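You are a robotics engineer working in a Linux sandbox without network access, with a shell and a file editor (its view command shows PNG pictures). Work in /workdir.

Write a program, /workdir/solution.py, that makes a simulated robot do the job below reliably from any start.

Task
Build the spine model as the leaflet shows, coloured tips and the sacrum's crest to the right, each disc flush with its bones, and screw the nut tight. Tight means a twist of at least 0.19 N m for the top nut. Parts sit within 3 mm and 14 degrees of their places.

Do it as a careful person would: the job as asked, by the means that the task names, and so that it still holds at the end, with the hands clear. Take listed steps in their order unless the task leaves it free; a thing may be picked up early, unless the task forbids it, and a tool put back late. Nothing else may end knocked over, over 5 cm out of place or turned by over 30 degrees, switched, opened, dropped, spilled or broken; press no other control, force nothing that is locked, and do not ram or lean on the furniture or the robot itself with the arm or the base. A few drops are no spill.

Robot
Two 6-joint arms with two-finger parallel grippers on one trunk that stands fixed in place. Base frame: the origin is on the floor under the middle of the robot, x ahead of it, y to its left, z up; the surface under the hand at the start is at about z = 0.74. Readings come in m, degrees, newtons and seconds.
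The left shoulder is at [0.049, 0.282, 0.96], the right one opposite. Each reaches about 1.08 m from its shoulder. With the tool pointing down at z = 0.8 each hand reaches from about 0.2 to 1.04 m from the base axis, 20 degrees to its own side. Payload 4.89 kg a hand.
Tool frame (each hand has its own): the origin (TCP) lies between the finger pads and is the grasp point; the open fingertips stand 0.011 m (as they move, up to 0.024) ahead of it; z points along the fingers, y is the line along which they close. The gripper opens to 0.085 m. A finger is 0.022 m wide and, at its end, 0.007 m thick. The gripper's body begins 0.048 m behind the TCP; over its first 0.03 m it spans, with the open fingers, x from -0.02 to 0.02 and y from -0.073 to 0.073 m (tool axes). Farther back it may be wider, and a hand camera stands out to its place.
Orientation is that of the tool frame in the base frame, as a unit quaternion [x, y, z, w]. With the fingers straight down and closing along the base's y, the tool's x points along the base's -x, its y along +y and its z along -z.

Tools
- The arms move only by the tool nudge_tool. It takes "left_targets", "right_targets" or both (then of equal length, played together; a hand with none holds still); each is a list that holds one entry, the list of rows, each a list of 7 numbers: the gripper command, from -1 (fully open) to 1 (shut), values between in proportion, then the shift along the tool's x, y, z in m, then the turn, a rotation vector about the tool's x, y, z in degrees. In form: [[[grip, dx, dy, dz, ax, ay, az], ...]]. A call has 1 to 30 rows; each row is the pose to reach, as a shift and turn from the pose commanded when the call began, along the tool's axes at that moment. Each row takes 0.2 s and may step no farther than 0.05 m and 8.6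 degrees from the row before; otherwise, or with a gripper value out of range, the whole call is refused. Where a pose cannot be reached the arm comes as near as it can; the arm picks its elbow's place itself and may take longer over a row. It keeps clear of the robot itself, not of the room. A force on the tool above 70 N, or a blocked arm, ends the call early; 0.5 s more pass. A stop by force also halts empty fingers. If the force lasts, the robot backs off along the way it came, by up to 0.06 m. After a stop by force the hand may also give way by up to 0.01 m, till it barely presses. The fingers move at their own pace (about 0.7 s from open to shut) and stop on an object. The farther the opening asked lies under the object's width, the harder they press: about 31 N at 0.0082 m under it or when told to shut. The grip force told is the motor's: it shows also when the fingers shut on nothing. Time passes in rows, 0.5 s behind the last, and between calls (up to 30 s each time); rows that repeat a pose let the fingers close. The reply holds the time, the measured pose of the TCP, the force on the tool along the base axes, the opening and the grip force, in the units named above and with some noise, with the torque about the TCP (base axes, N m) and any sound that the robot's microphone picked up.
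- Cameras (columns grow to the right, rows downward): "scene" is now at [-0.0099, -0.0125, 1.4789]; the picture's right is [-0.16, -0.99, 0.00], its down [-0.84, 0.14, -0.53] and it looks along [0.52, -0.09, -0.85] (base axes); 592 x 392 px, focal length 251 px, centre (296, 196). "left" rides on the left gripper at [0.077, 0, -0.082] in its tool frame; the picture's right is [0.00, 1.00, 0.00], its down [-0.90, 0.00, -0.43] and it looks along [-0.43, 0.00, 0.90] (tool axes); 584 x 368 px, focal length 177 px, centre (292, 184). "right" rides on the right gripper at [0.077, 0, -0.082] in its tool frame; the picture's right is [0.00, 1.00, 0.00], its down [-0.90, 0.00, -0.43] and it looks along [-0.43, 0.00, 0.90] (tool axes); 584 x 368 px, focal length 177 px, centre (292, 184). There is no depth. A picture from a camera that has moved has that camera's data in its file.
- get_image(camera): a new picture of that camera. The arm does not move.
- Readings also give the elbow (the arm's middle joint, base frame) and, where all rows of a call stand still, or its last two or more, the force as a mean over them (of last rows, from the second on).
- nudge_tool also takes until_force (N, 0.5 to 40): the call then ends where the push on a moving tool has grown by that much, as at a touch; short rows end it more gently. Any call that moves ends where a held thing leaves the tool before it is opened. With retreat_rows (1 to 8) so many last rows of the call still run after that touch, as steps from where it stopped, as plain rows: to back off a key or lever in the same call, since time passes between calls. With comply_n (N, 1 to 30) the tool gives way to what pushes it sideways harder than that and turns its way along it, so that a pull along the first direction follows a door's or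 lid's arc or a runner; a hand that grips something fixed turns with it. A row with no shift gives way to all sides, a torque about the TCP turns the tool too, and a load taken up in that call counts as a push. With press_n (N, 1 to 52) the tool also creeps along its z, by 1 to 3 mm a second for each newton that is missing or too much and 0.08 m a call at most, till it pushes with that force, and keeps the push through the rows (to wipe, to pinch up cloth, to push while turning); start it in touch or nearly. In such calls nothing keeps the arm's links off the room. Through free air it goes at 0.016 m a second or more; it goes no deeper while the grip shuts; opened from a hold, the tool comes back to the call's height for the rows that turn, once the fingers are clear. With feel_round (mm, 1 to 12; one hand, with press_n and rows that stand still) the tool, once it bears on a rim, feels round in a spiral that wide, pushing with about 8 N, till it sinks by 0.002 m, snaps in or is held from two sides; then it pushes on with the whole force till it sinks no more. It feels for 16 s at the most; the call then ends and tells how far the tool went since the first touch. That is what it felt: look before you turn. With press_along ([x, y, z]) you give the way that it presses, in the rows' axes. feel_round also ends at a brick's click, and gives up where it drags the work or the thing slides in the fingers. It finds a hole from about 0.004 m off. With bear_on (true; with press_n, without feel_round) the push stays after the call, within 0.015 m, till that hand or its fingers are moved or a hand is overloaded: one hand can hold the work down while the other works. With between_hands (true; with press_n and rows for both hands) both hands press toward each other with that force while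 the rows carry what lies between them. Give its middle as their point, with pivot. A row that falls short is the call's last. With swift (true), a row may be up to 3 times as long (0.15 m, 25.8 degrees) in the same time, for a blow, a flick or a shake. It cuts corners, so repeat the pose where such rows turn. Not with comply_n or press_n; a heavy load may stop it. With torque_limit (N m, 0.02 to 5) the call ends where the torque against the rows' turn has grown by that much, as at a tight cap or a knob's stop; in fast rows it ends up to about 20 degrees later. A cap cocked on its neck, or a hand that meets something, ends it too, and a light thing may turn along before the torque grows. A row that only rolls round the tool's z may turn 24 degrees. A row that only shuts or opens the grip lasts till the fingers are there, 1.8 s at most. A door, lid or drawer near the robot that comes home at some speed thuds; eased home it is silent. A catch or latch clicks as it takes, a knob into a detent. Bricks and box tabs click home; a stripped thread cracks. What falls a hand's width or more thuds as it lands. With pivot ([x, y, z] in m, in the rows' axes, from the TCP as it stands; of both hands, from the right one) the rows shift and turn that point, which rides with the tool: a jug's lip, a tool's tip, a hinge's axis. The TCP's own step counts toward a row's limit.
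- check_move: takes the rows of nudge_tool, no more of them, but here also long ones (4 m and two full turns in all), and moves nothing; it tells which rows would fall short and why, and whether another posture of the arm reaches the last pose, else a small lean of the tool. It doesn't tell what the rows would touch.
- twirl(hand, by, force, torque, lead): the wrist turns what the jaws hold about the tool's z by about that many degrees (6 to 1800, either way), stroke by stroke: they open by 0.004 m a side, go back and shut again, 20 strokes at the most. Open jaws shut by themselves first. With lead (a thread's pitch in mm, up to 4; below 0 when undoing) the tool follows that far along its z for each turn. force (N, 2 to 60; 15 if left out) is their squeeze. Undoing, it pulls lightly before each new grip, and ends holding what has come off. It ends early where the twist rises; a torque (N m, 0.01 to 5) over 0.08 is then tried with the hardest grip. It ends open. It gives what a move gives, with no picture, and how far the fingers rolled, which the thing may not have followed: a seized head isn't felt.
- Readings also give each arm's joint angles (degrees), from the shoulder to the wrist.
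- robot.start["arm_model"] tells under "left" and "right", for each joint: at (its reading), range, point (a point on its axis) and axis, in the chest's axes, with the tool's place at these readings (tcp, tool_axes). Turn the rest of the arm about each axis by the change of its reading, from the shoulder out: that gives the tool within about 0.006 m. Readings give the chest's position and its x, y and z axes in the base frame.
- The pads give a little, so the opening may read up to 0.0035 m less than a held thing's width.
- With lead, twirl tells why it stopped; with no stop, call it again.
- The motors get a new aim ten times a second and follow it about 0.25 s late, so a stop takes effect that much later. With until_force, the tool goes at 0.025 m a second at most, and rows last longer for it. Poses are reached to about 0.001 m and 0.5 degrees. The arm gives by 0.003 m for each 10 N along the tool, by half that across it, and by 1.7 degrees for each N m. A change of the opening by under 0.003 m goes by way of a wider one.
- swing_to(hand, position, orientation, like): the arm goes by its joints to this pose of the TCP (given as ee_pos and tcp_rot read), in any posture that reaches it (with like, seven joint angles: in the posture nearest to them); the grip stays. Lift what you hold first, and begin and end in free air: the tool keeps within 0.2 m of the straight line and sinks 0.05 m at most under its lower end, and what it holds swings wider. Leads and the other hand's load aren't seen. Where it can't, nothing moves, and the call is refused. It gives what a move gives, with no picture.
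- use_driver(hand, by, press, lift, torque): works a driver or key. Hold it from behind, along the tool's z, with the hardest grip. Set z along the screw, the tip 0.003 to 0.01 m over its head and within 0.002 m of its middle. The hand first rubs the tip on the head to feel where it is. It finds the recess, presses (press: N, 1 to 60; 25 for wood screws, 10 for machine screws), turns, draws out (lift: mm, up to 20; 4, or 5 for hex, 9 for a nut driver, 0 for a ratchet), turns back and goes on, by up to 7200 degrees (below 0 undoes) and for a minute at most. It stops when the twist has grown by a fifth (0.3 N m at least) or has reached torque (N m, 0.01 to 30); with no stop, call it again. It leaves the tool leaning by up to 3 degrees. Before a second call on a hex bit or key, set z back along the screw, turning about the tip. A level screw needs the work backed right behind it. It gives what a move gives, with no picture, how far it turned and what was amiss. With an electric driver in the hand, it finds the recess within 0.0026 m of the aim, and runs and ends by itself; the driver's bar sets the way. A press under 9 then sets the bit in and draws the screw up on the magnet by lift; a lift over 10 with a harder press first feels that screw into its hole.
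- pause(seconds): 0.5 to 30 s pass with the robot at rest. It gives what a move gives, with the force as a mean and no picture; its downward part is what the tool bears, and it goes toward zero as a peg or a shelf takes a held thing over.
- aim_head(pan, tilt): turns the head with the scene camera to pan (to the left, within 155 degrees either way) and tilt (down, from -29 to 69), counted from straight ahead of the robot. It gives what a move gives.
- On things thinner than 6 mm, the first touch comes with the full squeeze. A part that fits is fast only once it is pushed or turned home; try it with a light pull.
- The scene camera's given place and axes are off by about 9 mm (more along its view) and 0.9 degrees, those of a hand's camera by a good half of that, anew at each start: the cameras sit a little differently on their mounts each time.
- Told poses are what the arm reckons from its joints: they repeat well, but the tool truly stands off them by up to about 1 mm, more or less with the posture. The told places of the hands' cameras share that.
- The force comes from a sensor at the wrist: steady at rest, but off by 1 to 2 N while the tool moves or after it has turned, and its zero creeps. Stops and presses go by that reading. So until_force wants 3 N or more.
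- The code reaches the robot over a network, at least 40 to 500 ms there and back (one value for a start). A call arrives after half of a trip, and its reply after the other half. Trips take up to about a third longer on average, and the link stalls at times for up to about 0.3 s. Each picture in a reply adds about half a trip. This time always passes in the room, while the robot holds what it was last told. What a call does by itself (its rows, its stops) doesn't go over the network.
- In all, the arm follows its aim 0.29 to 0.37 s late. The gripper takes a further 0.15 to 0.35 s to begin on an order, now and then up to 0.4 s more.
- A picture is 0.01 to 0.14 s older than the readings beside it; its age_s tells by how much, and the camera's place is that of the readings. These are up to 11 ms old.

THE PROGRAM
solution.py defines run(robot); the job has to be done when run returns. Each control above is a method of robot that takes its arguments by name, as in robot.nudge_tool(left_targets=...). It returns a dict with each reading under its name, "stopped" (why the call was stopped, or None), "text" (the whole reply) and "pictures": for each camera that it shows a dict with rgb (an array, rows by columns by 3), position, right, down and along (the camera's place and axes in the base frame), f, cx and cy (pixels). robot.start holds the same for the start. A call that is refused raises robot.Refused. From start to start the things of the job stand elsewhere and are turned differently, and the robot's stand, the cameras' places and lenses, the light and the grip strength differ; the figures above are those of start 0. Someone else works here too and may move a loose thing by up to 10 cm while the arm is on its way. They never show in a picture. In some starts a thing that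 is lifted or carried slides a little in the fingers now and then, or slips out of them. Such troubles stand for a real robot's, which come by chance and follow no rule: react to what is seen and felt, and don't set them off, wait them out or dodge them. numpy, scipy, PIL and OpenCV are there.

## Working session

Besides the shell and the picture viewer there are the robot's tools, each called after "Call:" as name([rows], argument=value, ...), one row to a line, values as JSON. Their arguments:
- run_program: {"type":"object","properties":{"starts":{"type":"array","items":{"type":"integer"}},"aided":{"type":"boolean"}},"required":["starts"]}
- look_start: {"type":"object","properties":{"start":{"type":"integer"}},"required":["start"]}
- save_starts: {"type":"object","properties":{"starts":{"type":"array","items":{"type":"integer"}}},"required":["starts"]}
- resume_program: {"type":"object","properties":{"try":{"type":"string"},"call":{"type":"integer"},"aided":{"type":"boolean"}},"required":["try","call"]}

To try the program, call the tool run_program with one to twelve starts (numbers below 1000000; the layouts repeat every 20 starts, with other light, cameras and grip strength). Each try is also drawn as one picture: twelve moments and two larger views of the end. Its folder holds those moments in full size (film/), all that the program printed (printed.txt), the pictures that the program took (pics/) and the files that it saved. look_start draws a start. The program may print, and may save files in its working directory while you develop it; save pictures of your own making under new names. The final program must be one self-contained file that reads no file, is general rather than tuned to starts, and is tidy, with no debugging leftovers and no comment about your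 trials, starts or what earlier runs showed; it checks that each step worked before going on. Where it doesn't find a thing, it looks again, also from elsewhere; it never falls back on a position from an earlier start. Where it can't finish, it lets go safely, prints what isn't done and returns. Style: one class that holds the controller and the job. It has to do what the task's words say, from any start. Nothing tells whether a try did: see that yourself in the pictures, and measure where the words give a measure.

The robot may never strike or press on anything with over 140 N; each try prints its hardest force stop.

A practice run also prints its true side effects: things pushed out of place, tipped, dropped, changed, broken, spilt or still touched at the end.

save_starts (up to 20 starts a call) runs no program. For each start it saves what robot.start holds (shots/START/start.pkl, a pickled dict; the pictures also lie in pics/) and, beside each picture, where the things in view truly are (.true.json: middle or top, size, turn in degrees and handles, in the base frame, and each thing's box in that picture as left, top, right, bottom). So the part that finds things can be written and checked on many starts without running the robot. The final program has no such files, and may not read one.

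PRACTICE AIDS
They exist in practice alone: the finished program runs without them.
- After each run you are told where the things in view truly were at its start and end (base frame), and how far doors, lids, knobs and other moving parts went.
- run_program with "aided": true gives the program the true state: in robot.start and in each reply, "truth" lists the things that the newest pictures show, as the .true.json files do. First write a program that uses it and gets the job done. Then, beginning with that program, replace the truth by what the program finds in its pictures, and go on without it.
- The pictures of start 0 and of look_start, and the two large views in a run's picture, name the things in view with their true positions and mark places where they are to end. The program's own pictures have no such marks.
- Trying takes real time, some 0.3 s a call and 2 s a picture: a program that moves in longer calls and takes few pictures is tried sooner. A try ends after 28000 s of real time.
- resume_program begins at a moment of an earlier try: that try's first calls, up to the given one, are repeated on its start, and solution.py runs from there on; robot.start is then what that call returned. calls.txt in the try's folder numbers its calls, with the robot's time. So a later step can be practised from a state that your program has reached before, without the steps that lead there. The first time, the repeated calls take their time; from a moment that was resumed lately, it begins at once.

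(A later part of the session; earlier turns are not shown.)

View /tmp/ends.png

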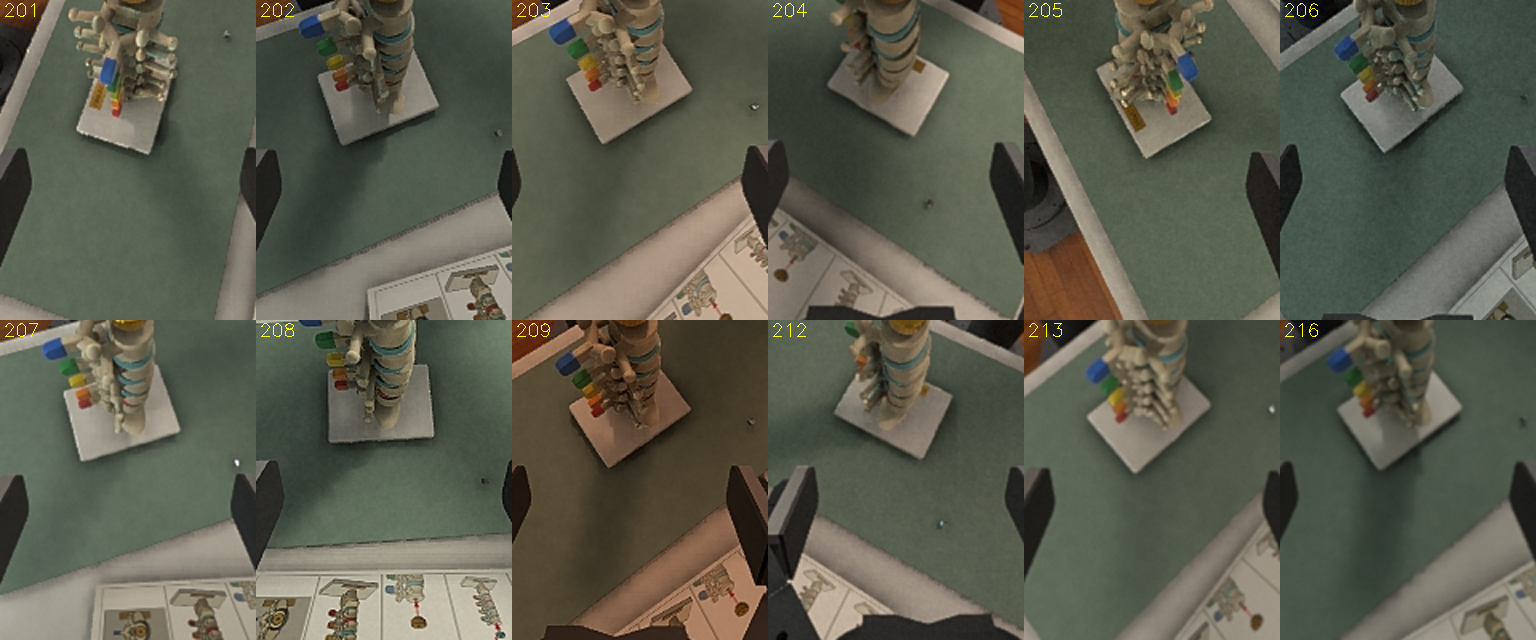

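Call:
run_program(starts=[300,301,303,305,307,309,310,311,314,315,317,318])

```text
start 300: the program ran to its end; ended at 1276 s after 625 calls; force stops 0; side effects: none; picture: runs/031_start300/film.png
truly, at the start (base frame, m): model sacrum middle [0.587, -0.004, 0.779], turned -90.0 degrees; spinal disc middle [0.371, -0.045, 0.754], turned -163.0 degrees; red-tipped vertebra middle [0.351, -0.328, 0.764], turned -170.0 degrees; spinal disc middle [0.558, -0.206, 0.754], turned -123.0 degrees; orange-tipped vertebra middle [0.491, 0.15, 0.764], turned 104.0 degrees; spinal disc middle [0.434, -0.197, 0.754], turned 50.0 degrees; yellow-tipped vertebra middle [0.6, -0.308, 0.764], turned -90.0 degrees; spinal disc middle [0.457, 0.058, 0.754], turned -94.0 degrees; green-tipped vertebra middle [0.339, 0.141, 0.764], turned 75.0 degrees; spinal disc middle [0.621, 0.216, 0.754], turned 139.0 degrees; blue-tipped vertebra middle [0.49, -0.314, 0.764], turned -90.0 degrees; top nut middle [0.583, -0.116, 0.756], turned -168.0 degrees; spine leaflet middle [0.825, -0.009, 0.873], turned -91.0 degrees; idler gear middle [0.595, -0.46, 0.75], turned -90.0 degrees; rod stand middle [0.465, -0.075, 0.884], turned -90.0 degrees; spine kit board middle [0.485, -0.075, 0.75], turned -90.0 degrees
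truly, at the end (base frame, m): model sacrum middle [0.465, -0.071, 0.797], turned -90.0 degrees; spinal disc middle [0.465, -0.062, 0.975], turned 90.0 degrees; red-tipped vertebra middle [0.465, -0.084, 0.852], turned -91.0 degrees; orange-tipped vertebra middle [0.465, -0.081, 0.888], turned -90.0 degrees; yellow-tipped vertebra middle [0.465, -0.08, 0.924], turned -90.0 degrees; green-tipped vertebra middle [0.465, -0.083, 0.96], turned -91.0 degrees; spinal disc middle [0.465, -0.062, 0.94], turned 90.0 degrees; blue-tipped vertebra middle [0.465, -0.086, 0.996], turned -91.0 degrees; top nut middle [0.465, -0.063, 1.014], turned -99.0 degrees; machine housing middle [0.461, -0.66, 0.765], turned -90.0 degrees; massage knob middle [0.341, -0.69, 0.753], turned 90.0 degrees; massage knob middle [0.341, -0.63, 0.753], turned 90.0 degrees; drive gear middle [0.6, -0.73, 0.761], turned -90.0 degrees; gear motor middle [0.59, -0.64, 0.76], turned -90.0 degrees; massage knob middle [0.341, -0.57, 0.753], turned 90.0 degrees
The spine model is built and its nut is tight.

start 301: the program ran to its end; ended at 1284 s after 652 calls; force stops 0; side effects: none; picture: runs/031_start301/film.png
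truly, at the start (base frame, m): model sacrum middle [0.755, 0.11, 0.779], turned 135.0 degrees; spinal disc middle [0.495, 0.085, 0.754], turned 1.0 degrees; red-tipped vertebra middle [0.526, -0.351, 0.764], turned 1.0 degrees; spinal disc middle [0.665, -0.21, 0.754], turned -100.0 degrees; orange-tipped vertebra middle [0.764, -0.057, 0.764], turned 2.0 degrees; spinal disc middle [0.597, -0.214, 0.754], turned -179.0 degrees; yellow-tipped vertebra middle [0.75, -0.308, 0.764], turned -90.0 degrees; spinal disc middle [0.621, 0.062, 0.754], turned -74.0 degrees; green-tipped vertebra middle [0.633, 0.203, 0.764], turned 150.0 degrees; spinal disc middle [0.82, 0.218, 0.75], turned -142.0 degrees; blue-tipped vertebra middle [0.638, -0.363, 0.764], turned -167.0 degrees; top nut middle [0.743, -0.191, 0.756], turned -154.0 degrees; rod stand middle [0.615, -0.075, 0.884], turned -90.0 degrees; spine kit board middle [0.635, -0.075, 0.75], turned -90.0 degrees; kneading disc middle [0.52, -0.475, 0.751], turned -90.0 degrees; kneading disc middle [0.638, -0.475, 0.751], turned -90.0 degrees
truly, at the end (base frame, m): model sacrum middle [0.615, -0.072, 0.797], turned -90.0 degrees; spinal disc middle [0.615, -0.063, 0.832], turned -90.0 degrees; red-tipped vertebra middle [0.615, -0.085, 0.852], turned -90.0 degrees; spinal disc middle [0.615, -0.063, 0.868], turned -89.0 degrees; orange-tipped vertebra middle [0.614, -0.082, 0.888], turned -91.0 degrees; spinal disc middle [0.615, -0.063, 0.939], turned 90.0 degrees; yellow-tipped vertebra middle [0.615, -0.081, 0.924], turned -90.0 degrees; spinal disc middle [0.615, -0.063, 0.903], turned 89.0 degrees; green-tipped vertebra middle [0.615, -0.083, 0.96], turned -90.0 degrees; spinal disc middle [0.615, -0.063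, 0.975], turned 90.0 degrees; blue-tipped vertebra middle [0.615, -0.087, 0.996], turned -90.0 degrees; top nut middle [0.615, -0.063, 1.014], turned 155.0 degrees; massage knob middle [0.491, -0.69, 0.753], turned 90.0 degrees; massage knob middle [0.491, -0.63, 0.753], turned 90.0 degrees; massage knob middle [0.491, -0.57, 0.753], turned 90.0 degrees; machine housing middle [0.611, -0.66, 0.765], turned -90.0 degrees
The spine model is built and its nut is tight.

start 303: the program ran to its end; ended at 1542 s after 741 calls; force stops 0; side effects: none; picture: runs/031_start303/film.png
truly, at the start (base frame, m): model sacrum middle [0.604, 0.082, 0.779], turned -136.0 degrees; spinal disc middle [0.386, 0.125, 0.754], turned -107.0 degrees; red-tipped vertebra middle [0.342, -0.308, 0.764], turned 65.0 degrees; spinal disc middle [0.515, -0.16, 0.754], turned -100.0 degrees; orange-tipped vertebra middle [0.477, 0.251, 0.764], turned -85.0 degrees; spinal disc middle [0.412, -0.139, 0.754], turned 81.0 degrees; yellow-tipped vertebra middle [0.609, -0.266, 0.764], turned -24.0 degrees; spinal disc middle [0.465, 0.1, 0.754], turned -60.0 degrees; green-tipped vertebra middle [0.343, 0.245, 0.764], turned 25.0 degrees; spinal disc middle [0.663, 0.256, 0.751], turned -45.0 degrees; blue-tipped vertebra middle [0.49, -0.264, 0.764], turned -90.0 degrees; top nut middle [0.63, -0.106, 0.756], turned -163.0 degrees; idler gear middle [0.595, -0.41, 0.75], turned -90.0 degrees; drive gear middle [0.6, -0.5, 0.761], turned -90.0 degrees; machine leaflet middle [0.769, -0.61, 0.873], turned -90.0 degrees; kneading disc middle [0.488, -0.425, 0.751], turned -90.0 degrees
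truly, at the end (base frame, m): model sacrum middle [0.465, -0.022, 0.797], turned -90.0 degrees; spinal disc middle [0.465, -0.013, 0.904], turned 90.0 degrees; red-tipped vertebra middle [0.465, -0.035, 0.852], turned -90.0 degrees; spinal disc middle [0.465, -0.013, 0.868], turned -87.0 degrees; orange-tipped vertebra middle [0.465, -0.032, 0.888], turned -91.0 degrees; spinal disc middle [0.465, -0.013, 0.975], turned -93.0 degrees; yellow-tipped vertebra middle [0.464, -0.031, 0.924], turned -93.0 degrees; spinal disc middle [0.465, -0.014, 0.832], turned -90.0 degrees; green-tipped vertebra middle [0.465, -0.033, 0.96], turned -91.0 degrees; spinal disc middle [0.465, -0.013, 0.939], turned 91.0 degrees; blue-tipped vertebra middle [0.465, -0.037, 0.996], turned -90.0 degrees; top nut middle [0.465, -0.013, 1.014], turned 71.0 degrees; machine housing middle [0.461, -0.61, 0.765], turned -90.0 degrees; massage knob middle [0.341, -0.64, 0.753], turned 90.0 degrees; drive gear middle [0.6, -0.68, 0.761], turned -90.0 degrees; massage knob middle [0.341, -0.58, 0.753], turned 90.0 degrees
Trying again: the sacrum has shifted in the fingers.
Trying again: the teal disc has left the fingers.
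The spine model is built and its nut is tight.

start 305: the program ran to its end; ended at 1242 s after 673 calls; force stops 0; side effects: none; picture: runs/031_start305/film.png
truly, at the start (base frame, m): model sacrum middle [0.612, 0.048, 0.779], turned -88.0 degrees; spinal disc middle [0.309, -0.031, 0.752], turned 56.0 degrees; red-tipped vertebra middle [0.33, -0.143, 0.764], turned -180.0 degrees; spinal disc middle [0.515, -0.21, 0.754], turned -100.0 degrees; orange-tipped vertebra middle [0.496, 0.162, 0.764], turned 174.0 degrees; spinal disc middle [0.438, -0.202, 0.754], turned 49.0 degrees; yellow-tipped vertebra middle [0.615, -0.204, 0.764], turned 99.0 degrees; spinal disc middle [0.465, 0.05, 0.754], turned -60.0 degrees; green-tipped vertebra middle [0.37, 0.16, 0.764], turned -90.0 degrees; spinal disc middle [0.632, 0.111, 0.754], turned 83.0 degrees; blue-tipped vertebra middle [0.573, -0.337, 0.764], turned 44.0 degrees; top nut middle [0.653, -0.119, 0.756], turned 145.0 degrees; idler gear middle [0.595, -0.46, 0.75], turned -90.0 degrees; rod stand middle [0.465, -0.075, 0.884], turned -90.0 degrees; spine kit board middle [0.485, -0.075, 0.75], turned -90.0 degrees; kneading disc middle [0.488, -0.475, 0.751], turned -90.0 degrees
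truly, at the end (base frame, m): model sacrum middle [0.465, -0.074, 0.797], turned -91.0 degrees; spinal disc middle [0.465, -0.066, 0.939], turned 89.0 degrees; red-tipped vertebra middle [0.466, -0.088, 0.852], turned -90.0 degrees; orange-tipped vertebra middle [0.466, -0.085, 0.888], turned -90.0 degrees; spinal disc middle [0.466, -0.066, 0.903], turned 89.0 degrees; yellow-tipped vertebra middle [0.465, -0.084, 0.924], turned -91.0 degrees; spinal disc middle [0.465, -0.066, 0.832], turned -91.0 degrees; green-tipped vertebra middle [0.466, -0.086, 0.96], turned -91.0 degrees; spinal disc middle [0.466, -0.066, 0.975], turned 92.0 degrees; blue-tipped vertebra middle [0.466, -0.09, 0.996], turned -90.0 degrees; top nut middle [0.465, -0.066, 1.014], turned -166.0 degrees; machine housing middle [0.461, -0.66, 0.765], turned -90.0 degrees; massage knob middle [0.341, -0.69, 0.753], turned 90.0 degrees; massage knob middle [0.341, -0.63, 0.753], turned 90.0 degrees; drive gear middle [0.6, -0.73, 0.761], turned -90.0 degrees; gear motor middle [0.59, -0.64, 0.76], turned -90.0 degrees
Trying again: the sacrum jams on the rod.
The spine model is built and its nut is tight.

start 307: the program ran to its end; ended at 1418 s after 700 calls; force stops 0; side effects: none; picture: runs/031_start307/film.png
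truly, at the start (base frame, m): model sacrum middle [0.635, 0.107, 0.779], turned -90.0 degrees; spinal disc middle [0.39, 0.114, 0.754], turned -78.0 degrees; red-tipped vertebra middle [0.415, -0.281, 0.764], turned 38.0 degrees; spinal disc middle [0.549, -0.145, 0.754], turned 178.0 degrees; orange-tipped vertebra middle [0.552, 0.19, 0.764], turned 86.0 degrees; spinal disc middle [0.465, -0.16, 0.754], turned -80.0 degrees; yellow-tipped vertebra middle [0.671, -0.302, 0.764], turned -79.0 degrees; spinal disc middle [0.5, 0.098, 0.754], turned 123.0 degrees; green-tipped vertebra middle [0.406, 0.229, 0.764], turned 87.0 degrees; spinal disc middle [0.635, 0.292, 0.75], turned -71.0 degrees; blue-tipped vertebra middle [0.54, -0.264, 0.764], turned -90.0 degrees; top nut middle [0.623, -0.098, 0.756], turned 112.0 degrees; spine leaflet middle [0.875, 0.056, 0.873], turned -104.0 degrees; kneading disc middle [0.538, -0.425, 0.751], turned -90.0 degrees; idler gear middle [0.645, -0.41, 0.75], turned -90.0 degrees; kneading disc middle [0.42, -0.425, 0.751], turned -90.0 degrees
truly, at the end (base frame, m): model sacrum middle [0.515, -0.022, 0.797], turned -90.0 degrees; red-tipped vertebra middle [0.516, -0.035, 0.852], turned -90.0 degrees; orange-tipped vertebra middle [0.516, -0.032, 0.888], turned -88.0 degrees; yellow-tipped vertebra middle [0.515, -0.031, 0.924], turned -90.0 degrees; spinal disc middle [0.515, -0.013, 0.975], turned -88.0 degrees; green-tipped vertebra middle [0.515, -0.033, 0.96], turned -91.0 degrees; spinal disc middle [0.515, -0.013, 0.939], turned 90.0 degrees; blue-tipped vertebra middle [0.515, -0.036, 0.996], turned -90.0 degrees; top nut middle [0.515, -0.013, 1.014], turned -15.0 degrees; massage knob middle [0.391, -0.64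, 0.753], turned 90.0 degrees; machine housing middle [0.511, -0.61, 0.765], turned -90.0 degrees; massage knob middle [0.391, -0.58, 0.753], turned 90.0 degrees; massage knob middle [0.391, -0.52, 0.753], turned 90.0 degrees; drive gear middle [0.65, -0.68, 0.761], turned -90.0 degrees
Trying again: the teal disc has left the fingers.
The spine model is built and its nut is tight.

start 309: the program ran to its end; ended at 1510 s after 718 calls; force stops 0; side effects: none; picture: runs/031_start309/film.png
truly, at the start (base frame, m): model sacrum middle [0.612, 0.014, 0.779], turned 100.0 degrees; spinal disc middle [0.349, -0.048, 0.754], turned 48.0 degrees; red-tipped vertebra middle [0.362, -0.38, 0.764], turned 102.0 degrees; spinal disc middle [0.484, -0.265, 0.754], turned 151.0 degrees; orange-tipped vertebra middle [0.497, 0.177, 0.764], turned 25.0 degrees; spinal disc middle [0.415, -0.26, 0.754], turned -80.0 degrees; yellow-tipped vertebra middle [0.6, -0.358, 0.764], turned -90.0 degrees; spinal disc middle [0.465, 0.0, 0.754], turned -60.0 degrees; green-tipped vertebra middle [0.345, 0.17, 0.767], turned -117.0 degrees; spinal disc middle [0.597, 0.19, 0.75], turned -73.0 degrees; blue-tipped vertebra middle [0.49, -0.364, 0.764], turned -90.0 degrees; top nut middle [0.584, -0.211, 0.756], turned 46.0 degrees; idler gear middle [0.595, -0.51, 0.75], turned -90.0 degrees; kneading disc middle [0.488, -0.525, 0.751], turned -90.0 degrees; spine leaflet middle [0.804, -0.161, 0.873], turned -93.0 degrees; drive gear middle [0.6, -0.6, 0.761], turned -90.0 degrees
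truly, at the end (base frame, m): model sacrum middle [0.465, -0.122, 0.797], turned -90.0 degrees; spinal disc middle [0.465, -0.113, 0.832], turned -90.0 degrees; red-tipped vertebra middle [0.464, -0.135, 0.852], turned -90.0 degrees; spinal disc middle [0.465, -0.113, 0.868], turned -90.0 degrees; orange-tipped vertebra middle [0.465, -0.132, 0.888], turned -92.0 degrees; spinal disc middle [0.465, -0.113, 0.939], turned -89.0 degrees; yellow-tipped vertebra middle [0.465, -0.131, 0.924], turned -89.0 degrees; spinal disc middle [0.465, -0.113, 0.904], turned -89.0 degrees; green-tipped vertebra middle [0.465, -0.133, 0.96], turned -91.0 degrees; spinal disc middle [0.465, -0.113, 0.975], turned -93.0 degrees; blue-tipped vertebra middle [0.465, -0.137, 0.996], turned -90.0 degrees; top nut middle [0.465, -0.113, 1.014], turned 5.0 degrees; machine housing middle [0.461, -0.71, 0.765], turned -90.0 degrees; massage knob middle [0.341, -0.74, 0.753], turned 90.0 degrees; massage knob middle [0.341, -0.68, 0.753], turned 90.0 degrees; gear motor middle [0.59, -0.69, 0.76], turned -90.0 degrees
Trying again: the fingers have not shut to the teal disc's width.
The spine model is built and its nut is tight.

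start 310: the program ran to its end; ended at 1218 s after 672 calls; force stops 0; side effects: none; picture: runs/031_start310/film.png
truly, at the start (base frame, m): model sacrum middle [0.547, -0.037, 0.779], turned 66.0 degrees; spinal disc middle [0.277, -0.022, 0.754], turned -56.0 degrees; red-tipped vertebra middle [0.329, -0.389, 0.764], turned -19.0 degrees; spinal disc middle [0.45, -0.282, 0.754], turned 170.0 degrees; orange-tipped vertebra middle [0.435, 0.111, 0.764], turned -90.0 degrees; spinal disc middle [0.365, -0.26, 0.754], turned -80.0 degrees; yellow-tipped vertebra middle [0.55, -0.358, 0.764], turned -90.0 degrees; spinal disc middle [0.383, 0.014, 0.754], turned 133.0 degrees; green-tipped vertebra middle [0.282, 0.091, 0.764], turned -123.0 degrees; spinal disc middle [0.534, 0.177, 0.753], turned 136.0 degrees; blue-tipped vertebra middle [0.44, -0.364, 0.764], turned -90.0 degrees; top nut middle [0.56, -0.237, 0.756], turned 147.0 degrees; idler gear middle [0.545, -0.51, 0.75], turned -90.0 degrees; kneading disc middle [0.438, -0.525, 0.751], turned -90.0 degrees; drive gear middle [0.55, -0.6, 0.761], turned -90.0 degrees; spine leaflet middle [0.732, -0.194, 0.873], turned -92.0 degrees
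truly, at the end (base frame, m): model sacrum middle [0.415, -0.121, 0.797], turned -90.0 degrees; spinal disc middle [0.415, -0.112, 0.939], turned 90.0 degrees; red-tipped vertebra middle [0.415, -0.134, 0.852], turned -90.0 degrees; orange-tipped vertebra middle [0.415, -0.132, 0.888], turned -90.0 degrees; spinal disc middle [0.415, -0.112, 0.832], turned -90.0 degrees; yellow-tipped vertebra middle [0.415, -0.13, 0.924], turned -90.0 degrees; spinal disc middle [0.415, -0.113, 0.904], turned -90.0 degrees; green-tipped vertebra middle [0.415, -0.133, 0.96], turned -90.0 degrees; spinal disc middle [0.415, -0.113, 0.975], turned 90.0 degrees; blue-tipped vertebra middle [0.415, -0.137, 0.996], turned -90.0 degrees; top nut middle [0.415, -0.113, 1.014], turned -96.0 degrees; machine housing middle [0.411, -0.71, 0.765], turned -90.0 degrees; gear motor middle [0.54, -0.69, 0.76], turned -90.0 degrees; drive gear middle [0.55, -0.78, 0.761], turned -90.0 degrees; machine leaflet middle [0.719, -0.71, 0.873], turned -90.0 degrees; massage knob middle [0.291, -0.74, 0.753], turned 90.0 degrees
Trying again: the orange vertebra is not seen where it was.
The spine model is built and its nut is tight.

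start 311: the program ran to its end; ended at 1257 s after 619 calls; force stops 0; side effects: none; picture: runs/031_start311/film.png
truly, at the start (base frame, m): model sacrum middle [0.603, 0.133, 0.779], turned 39.0 degrees; spinal disc middle [0.37, 0.15, 0.754], turned -120.0 degrees; red-tipped vertebra middle [0.375, -0.212, 0.764], turned -90.0 degrees; spinal disc middle [0.515, -0.11, 0.754], turned -100.0 degrees; orange-tipped vertebra middle [0.404, 0.281, 0.764], turned -117.0 degrees; spinal disc middle [0.393, -0.129, 0.754], turned 59.0 degrees; yellow-tipped vertebra middle [0.605, -0.258, 0.764], turned -144.0 degrees; spinal disc middle [0.48, 0.137, 0.754], turned -98.0 degrees; green-tipped vertebra middle [0.316, 0.045, 0.766], turned -59.0 degrees; spinal disc middle [0.547, 0.254, 0.754], turned 96.0 degrees; blue-tipped vertebra middle [0.482, -0.202, 0.764], turned 165.0 degrees; top nut middle [0.596, -0.081, 0.756], turned 125.0 degrees; idler gear middle [0.595, -0.36, 0.75], turned -90.0 degrees; kneading disc middle [0.488, -0.375, 0.751], turned -90.0 degrees; spine leaflet middle [0.829, -0.008, 0.873], turned -96.0 degrees; rod stand middle [0.465, 0.025, 0.884], turned -90.0 degrees
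truly, at the end (base frame, m): model sacrum middle [0.465, 0.028, 0.797], turned -90.0 degrees; spinal disc middle [0.465, 0.037, 0.939], turned -90.0 degrees; red-tipped vertebra middle [0.464, 0.015, 0.852], turned -92.0 degrees; orange-tipped vertebra middle [0.465, 0.018, 0.888], turned -90.0 degrees; spinal disc middle [0.465, 0.037, 0.903], turned 90.0 degrees; yellow-tipped vertebra middle [0.465, 0.019, 0.924], turned -90.0 degrees; spinal disc middle [0.465, 0.037, 0.975], turned 90.0 degrees; green-tipped vertebra middle [0.465, 0.017, 0.96], turned -91.0 degrees; blue-tipped vertebra middle [0.465, 0.013, 0.996], turned -90.0 degrees; top nut middle [0.465, 0.037, 1.014], turned -175.0 degrees; machine housing middle [0.461, -0.56, 0.765], turned -90.0 degrees; massage knob middle [0.341, -0.59, 0.753], turned 90.0 degrees; drive gear middle [0.6, -0.63, 0.761], turned -90.0 degrees
The spine model is built and its nut is tight.

start 314: the program ran to its end; ended at 1141 s after 641 calls; force stops 0; side effects: none; picture: runs/031_start314/film.png
truly, at the start (base frame, m): model sacrum middle [0.685, 0.107, 0.779], turned -90.0 degrees; spinal disc middle [0.412, 0.119, 0.753], turned 8.0 degrees; red-tipped vertebra middle [0.439, -0.297, 0.764], turned 66.0 degrees; spinal disc middle [0.615, -0.16, 0.754], turned -100.0 degrees; orange-tipped vertebra middle [0.563, 0.238, 0.764], turned -90.0 degrees; spinal disc middle [0.545, -0.213, 0.754], turned 8.0 degrees; yellow-tipped vertebra middle [0.69, -0.28, 0.764], turned 86.0 degrees; spinal disc middle [0.564, 0.127, 0.754], turned -119.0 degrees; green-tipped vertebra middle [0.436, 0.207, 0.764], turned 9.0 degrees; spinal disc middle [0.708, 0.279, 0.753], turned 123.0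 degrees; blue-tipped vertebra middle [0.687, -0.036, 0.764], turned -107.0 degrees; top nut middle [0.68, -0.124, 0.756], turned 86.0 degrees; idler gear middle [0.695, -0.41, 0.75], turned -90.0 degrees; spine leaflet middle [0.889, -0.128, 0.873], turned -90.0 degrees; kneading disc middle [0.588, -0.425, 0.751], turned -90.0 degrees; drive gear middle [0.7, -0.5, 0.761], turned -90.0 degrees
truly, at the end (base frame, m): model sacrum middle [0.565, -0.021, 0.797], turned -89.0 degrees; spinal disc middle [0.565, -0.013, 0.975], turned 88.0 degrees; red-tipped vertebra middle [0.565, -0.035, 0.852], turned -91.0 degrees; orange-tipped vertebra middle [0.564, -0.032, 0.888], turned -91.0 degrees; yellow-tipped vertebra middle [0.565, -0.031, 0.924], turned -90.0 degrees; spinal disc middle [0.565, -0.013, 0.832], turned 91.0 degrees; green-tipped vertebra middle [0.564, -0.033, 0.96], turned -91.0 degrees; spinal disc middle [0.565, -0.013, 0.939], turned 89.0 degrees; blue-tipped vertebra middle [0.564, -0.037, 0.996], turned -91.0 degrees; top nut middle [0.565, -0.013, 1.014], turned -129.0 degrees; massage knob middle [0.441, -0.64, 0.753], turned 90.0 degrees; massage knob middle [0.441, -0.58, 0.753], turned 90.0 degrees; machine housing middle [0.561, -0.61, 0.765], turned -90.0 degrees; massage knob middle [0.441, -0.52, 0.753], turned 90.0 degrees
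The spine model is built and its nut is tight.

start 315: the program ran to its end; ended at 1368 s after 738 calls; force stops 0; side effects: none; picture: runs/031_start315/film.png
truly, at the start (base frame, m): model sacrum middle [0.726, 0.094, 0.779], turned -151.0 degrees; spinal disc middle [0.428, 0.213, 0.754], turned -173.0 degrees; red-tipped vertebra middle [0.436, -0.017, 0.764], turned 9.0 degrees; spinal disc middle [0.615, -0.11, 0.754], turned -100.0 degrees; orange-tipped vertebra middle [0.589, 0.311, 0.764], turned 8.0 degrees; spinal disc middle [0.486, -0.127, 0.754], turned -4.0 degrees; yellow-tipped vertebra middle [0.731, -0.265, 0.764], turned -92.0 degrees; spinal disc middle [0.597, 0.178, 0.754], turned -30.0 degrees; green-tipped vertebra middle [0.478, 0.326, 0.764], turned 77.0 degrees; spinal disc middle [0.721, 0.232, 0.754], turned -148.0 degrees; blue-tipped vertebra middle [0.703, -0.104, 0.764], turned 1.0 degrees; top nut middle [0.748, -0.003, 0.756], turned -170.0 degrees; rod stand middle [0.565, 0.025, 0.884], turned -90.0 degrees; kneading disc middle [0.588, -0.375, 0.751], turned -90.0 degrees; idler gear middle [0.695, -0.36, 0.75], turned -90.0 degrees; spine kit board middle [0.585, 0.025, 0.75], turned -90.0 degrees
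truly, at the end (base frame, m): model sacrum middle [0.565, 0.028, 0.797], turned -90.0 degrees; red-tipped vertebra middle [0.565, 0.016, 0.852], turned -91.0 degrees; orange-tipped vertebra middle [0.565, 0.018, 0.888], turned -91.0 degrees; spinal disc middle [0.565, 0.037, 0.975], turned 88.0 degrees; yellow-tipped vertebra middle [0.565, 0.019, 0.924], turned -90.0 degrees; green-tipped vertebra middle [0.564, 0.017, 0.96], turned -91.0 degrees; blue-tipped vertebra middle [0.564, 0.013, 0.996], turned -91.0 degrees; top nut middle [0.565, 0.037, 1.014], turned 136.0 degrees; massage knob middle [0.441, -0.59, 0.753], turned 90.0 degrees; massage knob middle [0.441, -0.53, 0.753], turned 90.0 degrees; machine housing middle [0.561, -0.56, 0.765], turned -90.0 degrees
Trying again: the teal disc has left the fingers.
Trying again: the blue vertebra has shifted in the fingers.
The spine model is built and its nut is tight.

start 317: the program ran to its end; ended at 1162 s after 627 calls; force stops 0; side effects: none; picture: runs/031_start317/film.png
truly, at the start (base frame, m): model sacrum middle [0.662, 0.125, 0.779], turned 144.0 degrees; spinal disc middle [0.373, 0.047, 0.754], turned -149.0 degrees; red-tipped vertebra middle [0.388, -0.231, 0.764], turned -30.0 degrees; spinal disc middle [0.565, -0.11, 0.754], turned -100.0 degrees; orange-tipped vertebra middle [0.535, 0.328, 0.762], turned -121.0 degrees; spinal disc middle [0.465, -0.11, 0.754], turned -80.0 degrees; yellow-tipped vertebra middle [0.656, -0.19, 0.764], turned -179.0 degrees; spinal disc middle [0.515, 0.15, 0.754], turned -60.0 degrees; green-tipped vertebra middle [0.381, 0.198, 0.764], turned 107.0 degrees; spinal disc middle [0.665, 0.278, 0.754], turned 10.0 degrees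; blue-tipped vertebra middle [0.522, -0.25, 0.764], turned -161.0 degrees; top nut middle [0.688, -0.072, 0.756], turned 149.0 degrees; idler gear middle [0.645, -0.36, 0.75], turned -90.0 degrees; drive gear middle [0.65, -0.45, 0.761], turned -90.0 degrees; kneading disc middle [0.538, -0.375, 0.751], turned -90.0 degrees; machine leaflet middle [0.819, -0.56, 0.873], turned -90.0 degrees
truly, at the end (base frame, m): model sacrum middle [0.514, 0.029, 0.797], turned -90.0 degrees; spinal disc middle [0.514, 0.037, 0.903], turned -90.0 degrees; red-tipped vertebra middle [0.515, 0.016, 0.852], turned -90.0 degrees; spinal disc middle [0.515, 0.037, 0.867], turned 90.0 degrees; orange-tipped vertebra middle [0.515, 0.019, 0.888], turned -90.0 degrees; spinal disc middle [0.515, 0.038, 0.939], turned -90.0 degrees; yellow-tipped vertebra middle [0.515, 0.02, 0.924], turned -90.0 degrees; spinal disc middle [0.515, 0.037, 0.975], turned 90.0 degrees; green-tipped vertebra middle [0.515, 0.018, 0.96], turned -90.0 degrees; blue-tipped vertebra middle [0.514, 0.014, 0.996], turned -91.0 degrees; top nut middle [0.515, 0.037, 1.014], turned -20.0 degrees; massage knob middle [0.391, -0.59, 0.753], turned 90.0 degrees; machine housing middle [0.511, -0.56, 0.765], turned -90.0 degrees; massage knob middle [0.391, -0.53, 0.753], turned 90.0 degrees
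The spine model is built and its nut is tight.

start 318: the program ran to its end; ended at 1414 s after 734 calls; force stops 0; side effects: none; picture: runs/031_start318/film.png
truly, at the start (base frame, m): model sacrum middle [0.71, -0.004, 0.779], turned 107.0 degrees; spinal disc middle [0.43, 0.087, 0.754], turned -129.0 degrees; red-tipped vertebra middle [0.431, -0.064, 0.764], turned -11.0 degrees; spinal disc middle [0.646, -0.193, 0.754], turned -125.0 degrees; orange-tipped vertebra middle [0.589, 0.188, 0.764], turned -35.0 degrees; spinal disc middle [0.491, -0.21, 0.754], turned -155.0 degrees; yellow-tipped vertebra middle [0.766, -0.363, 0.764], turned -28.0 degrees; spinal disc middle [0.556, 0.069, 0.754], turned 164.0 degrees; green-tipped vertebra middle [0.447, 0.188, 0.764], turned -156.0 degrees; spinal disc middle [0.742, 0.199, 0.754], turned 89.0 degrees; blue-tipped vertebra middle [0.56, -0.35, 0.764], turned -55.0 degrees; top nut middle [0.711, -0.136, 0.756], turned 23.0 degrees; idler gear middle [0.695, -0.46, 0.75], turned -90.0 degrees; kneading disc middle [0.588, -0.475, 0.751], turned -90.0 degrees; drive gear middle [0.7, -0.55, 0.761], turned -90.0 degrees; rod stand middle [0.565, -0.075, 0.884], turned -90.0 degrees
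truly, at the end (base frame, m): model sacrum middle [0.564, -0.071, 0.797], turned -90.0 degrees; spinal disc middle [0.565, -0.063, 0.939], turned -88.0 degrees; red-tipped vertebra middle [0.565, -0.085, 0.852], turned -90.0 degrees; spinal disc middle [0.565, -0.063, 0.868], turned -87.0 degrees; orange-tipped vertebra middle [0.564, -0.082, 0.888], turned -90.0 degrees; spinal disc middle [0.565, -0.063, 0.832], turned 90.0 degrees; yellow-tipped vertebra middle [0.565, -0.08, 0.924], turned -90.0 degrees; green-tipped vertebra middle [0.565, -0.083, 0.96], turned -90.0 degrees; spinal disc middle [0.565, -0.063, 0.975], turned 91.0 degrees; blue-tipped vertebra middle [0.564, -0.087, 0.996], turned -91.0 degrees; top nut middle [0.565, -0.063, 1.014], turned -152.0 degrees; massage knob middle [0.441, -0.69, 0.753], turned 90.0 degrees; massage knob middle [0.441, -0.63, 0.753], turned 90.0 degrees; machine housing middle [0.561, -0.66, 0.765], turned -90.0 degrees; massage knob middle [0.441, -0.57, 0.753], turned 90.0 degrees
Trying again: the fingers have not shut to the top nut's width.
The spine model is built and its nut is tight.
```

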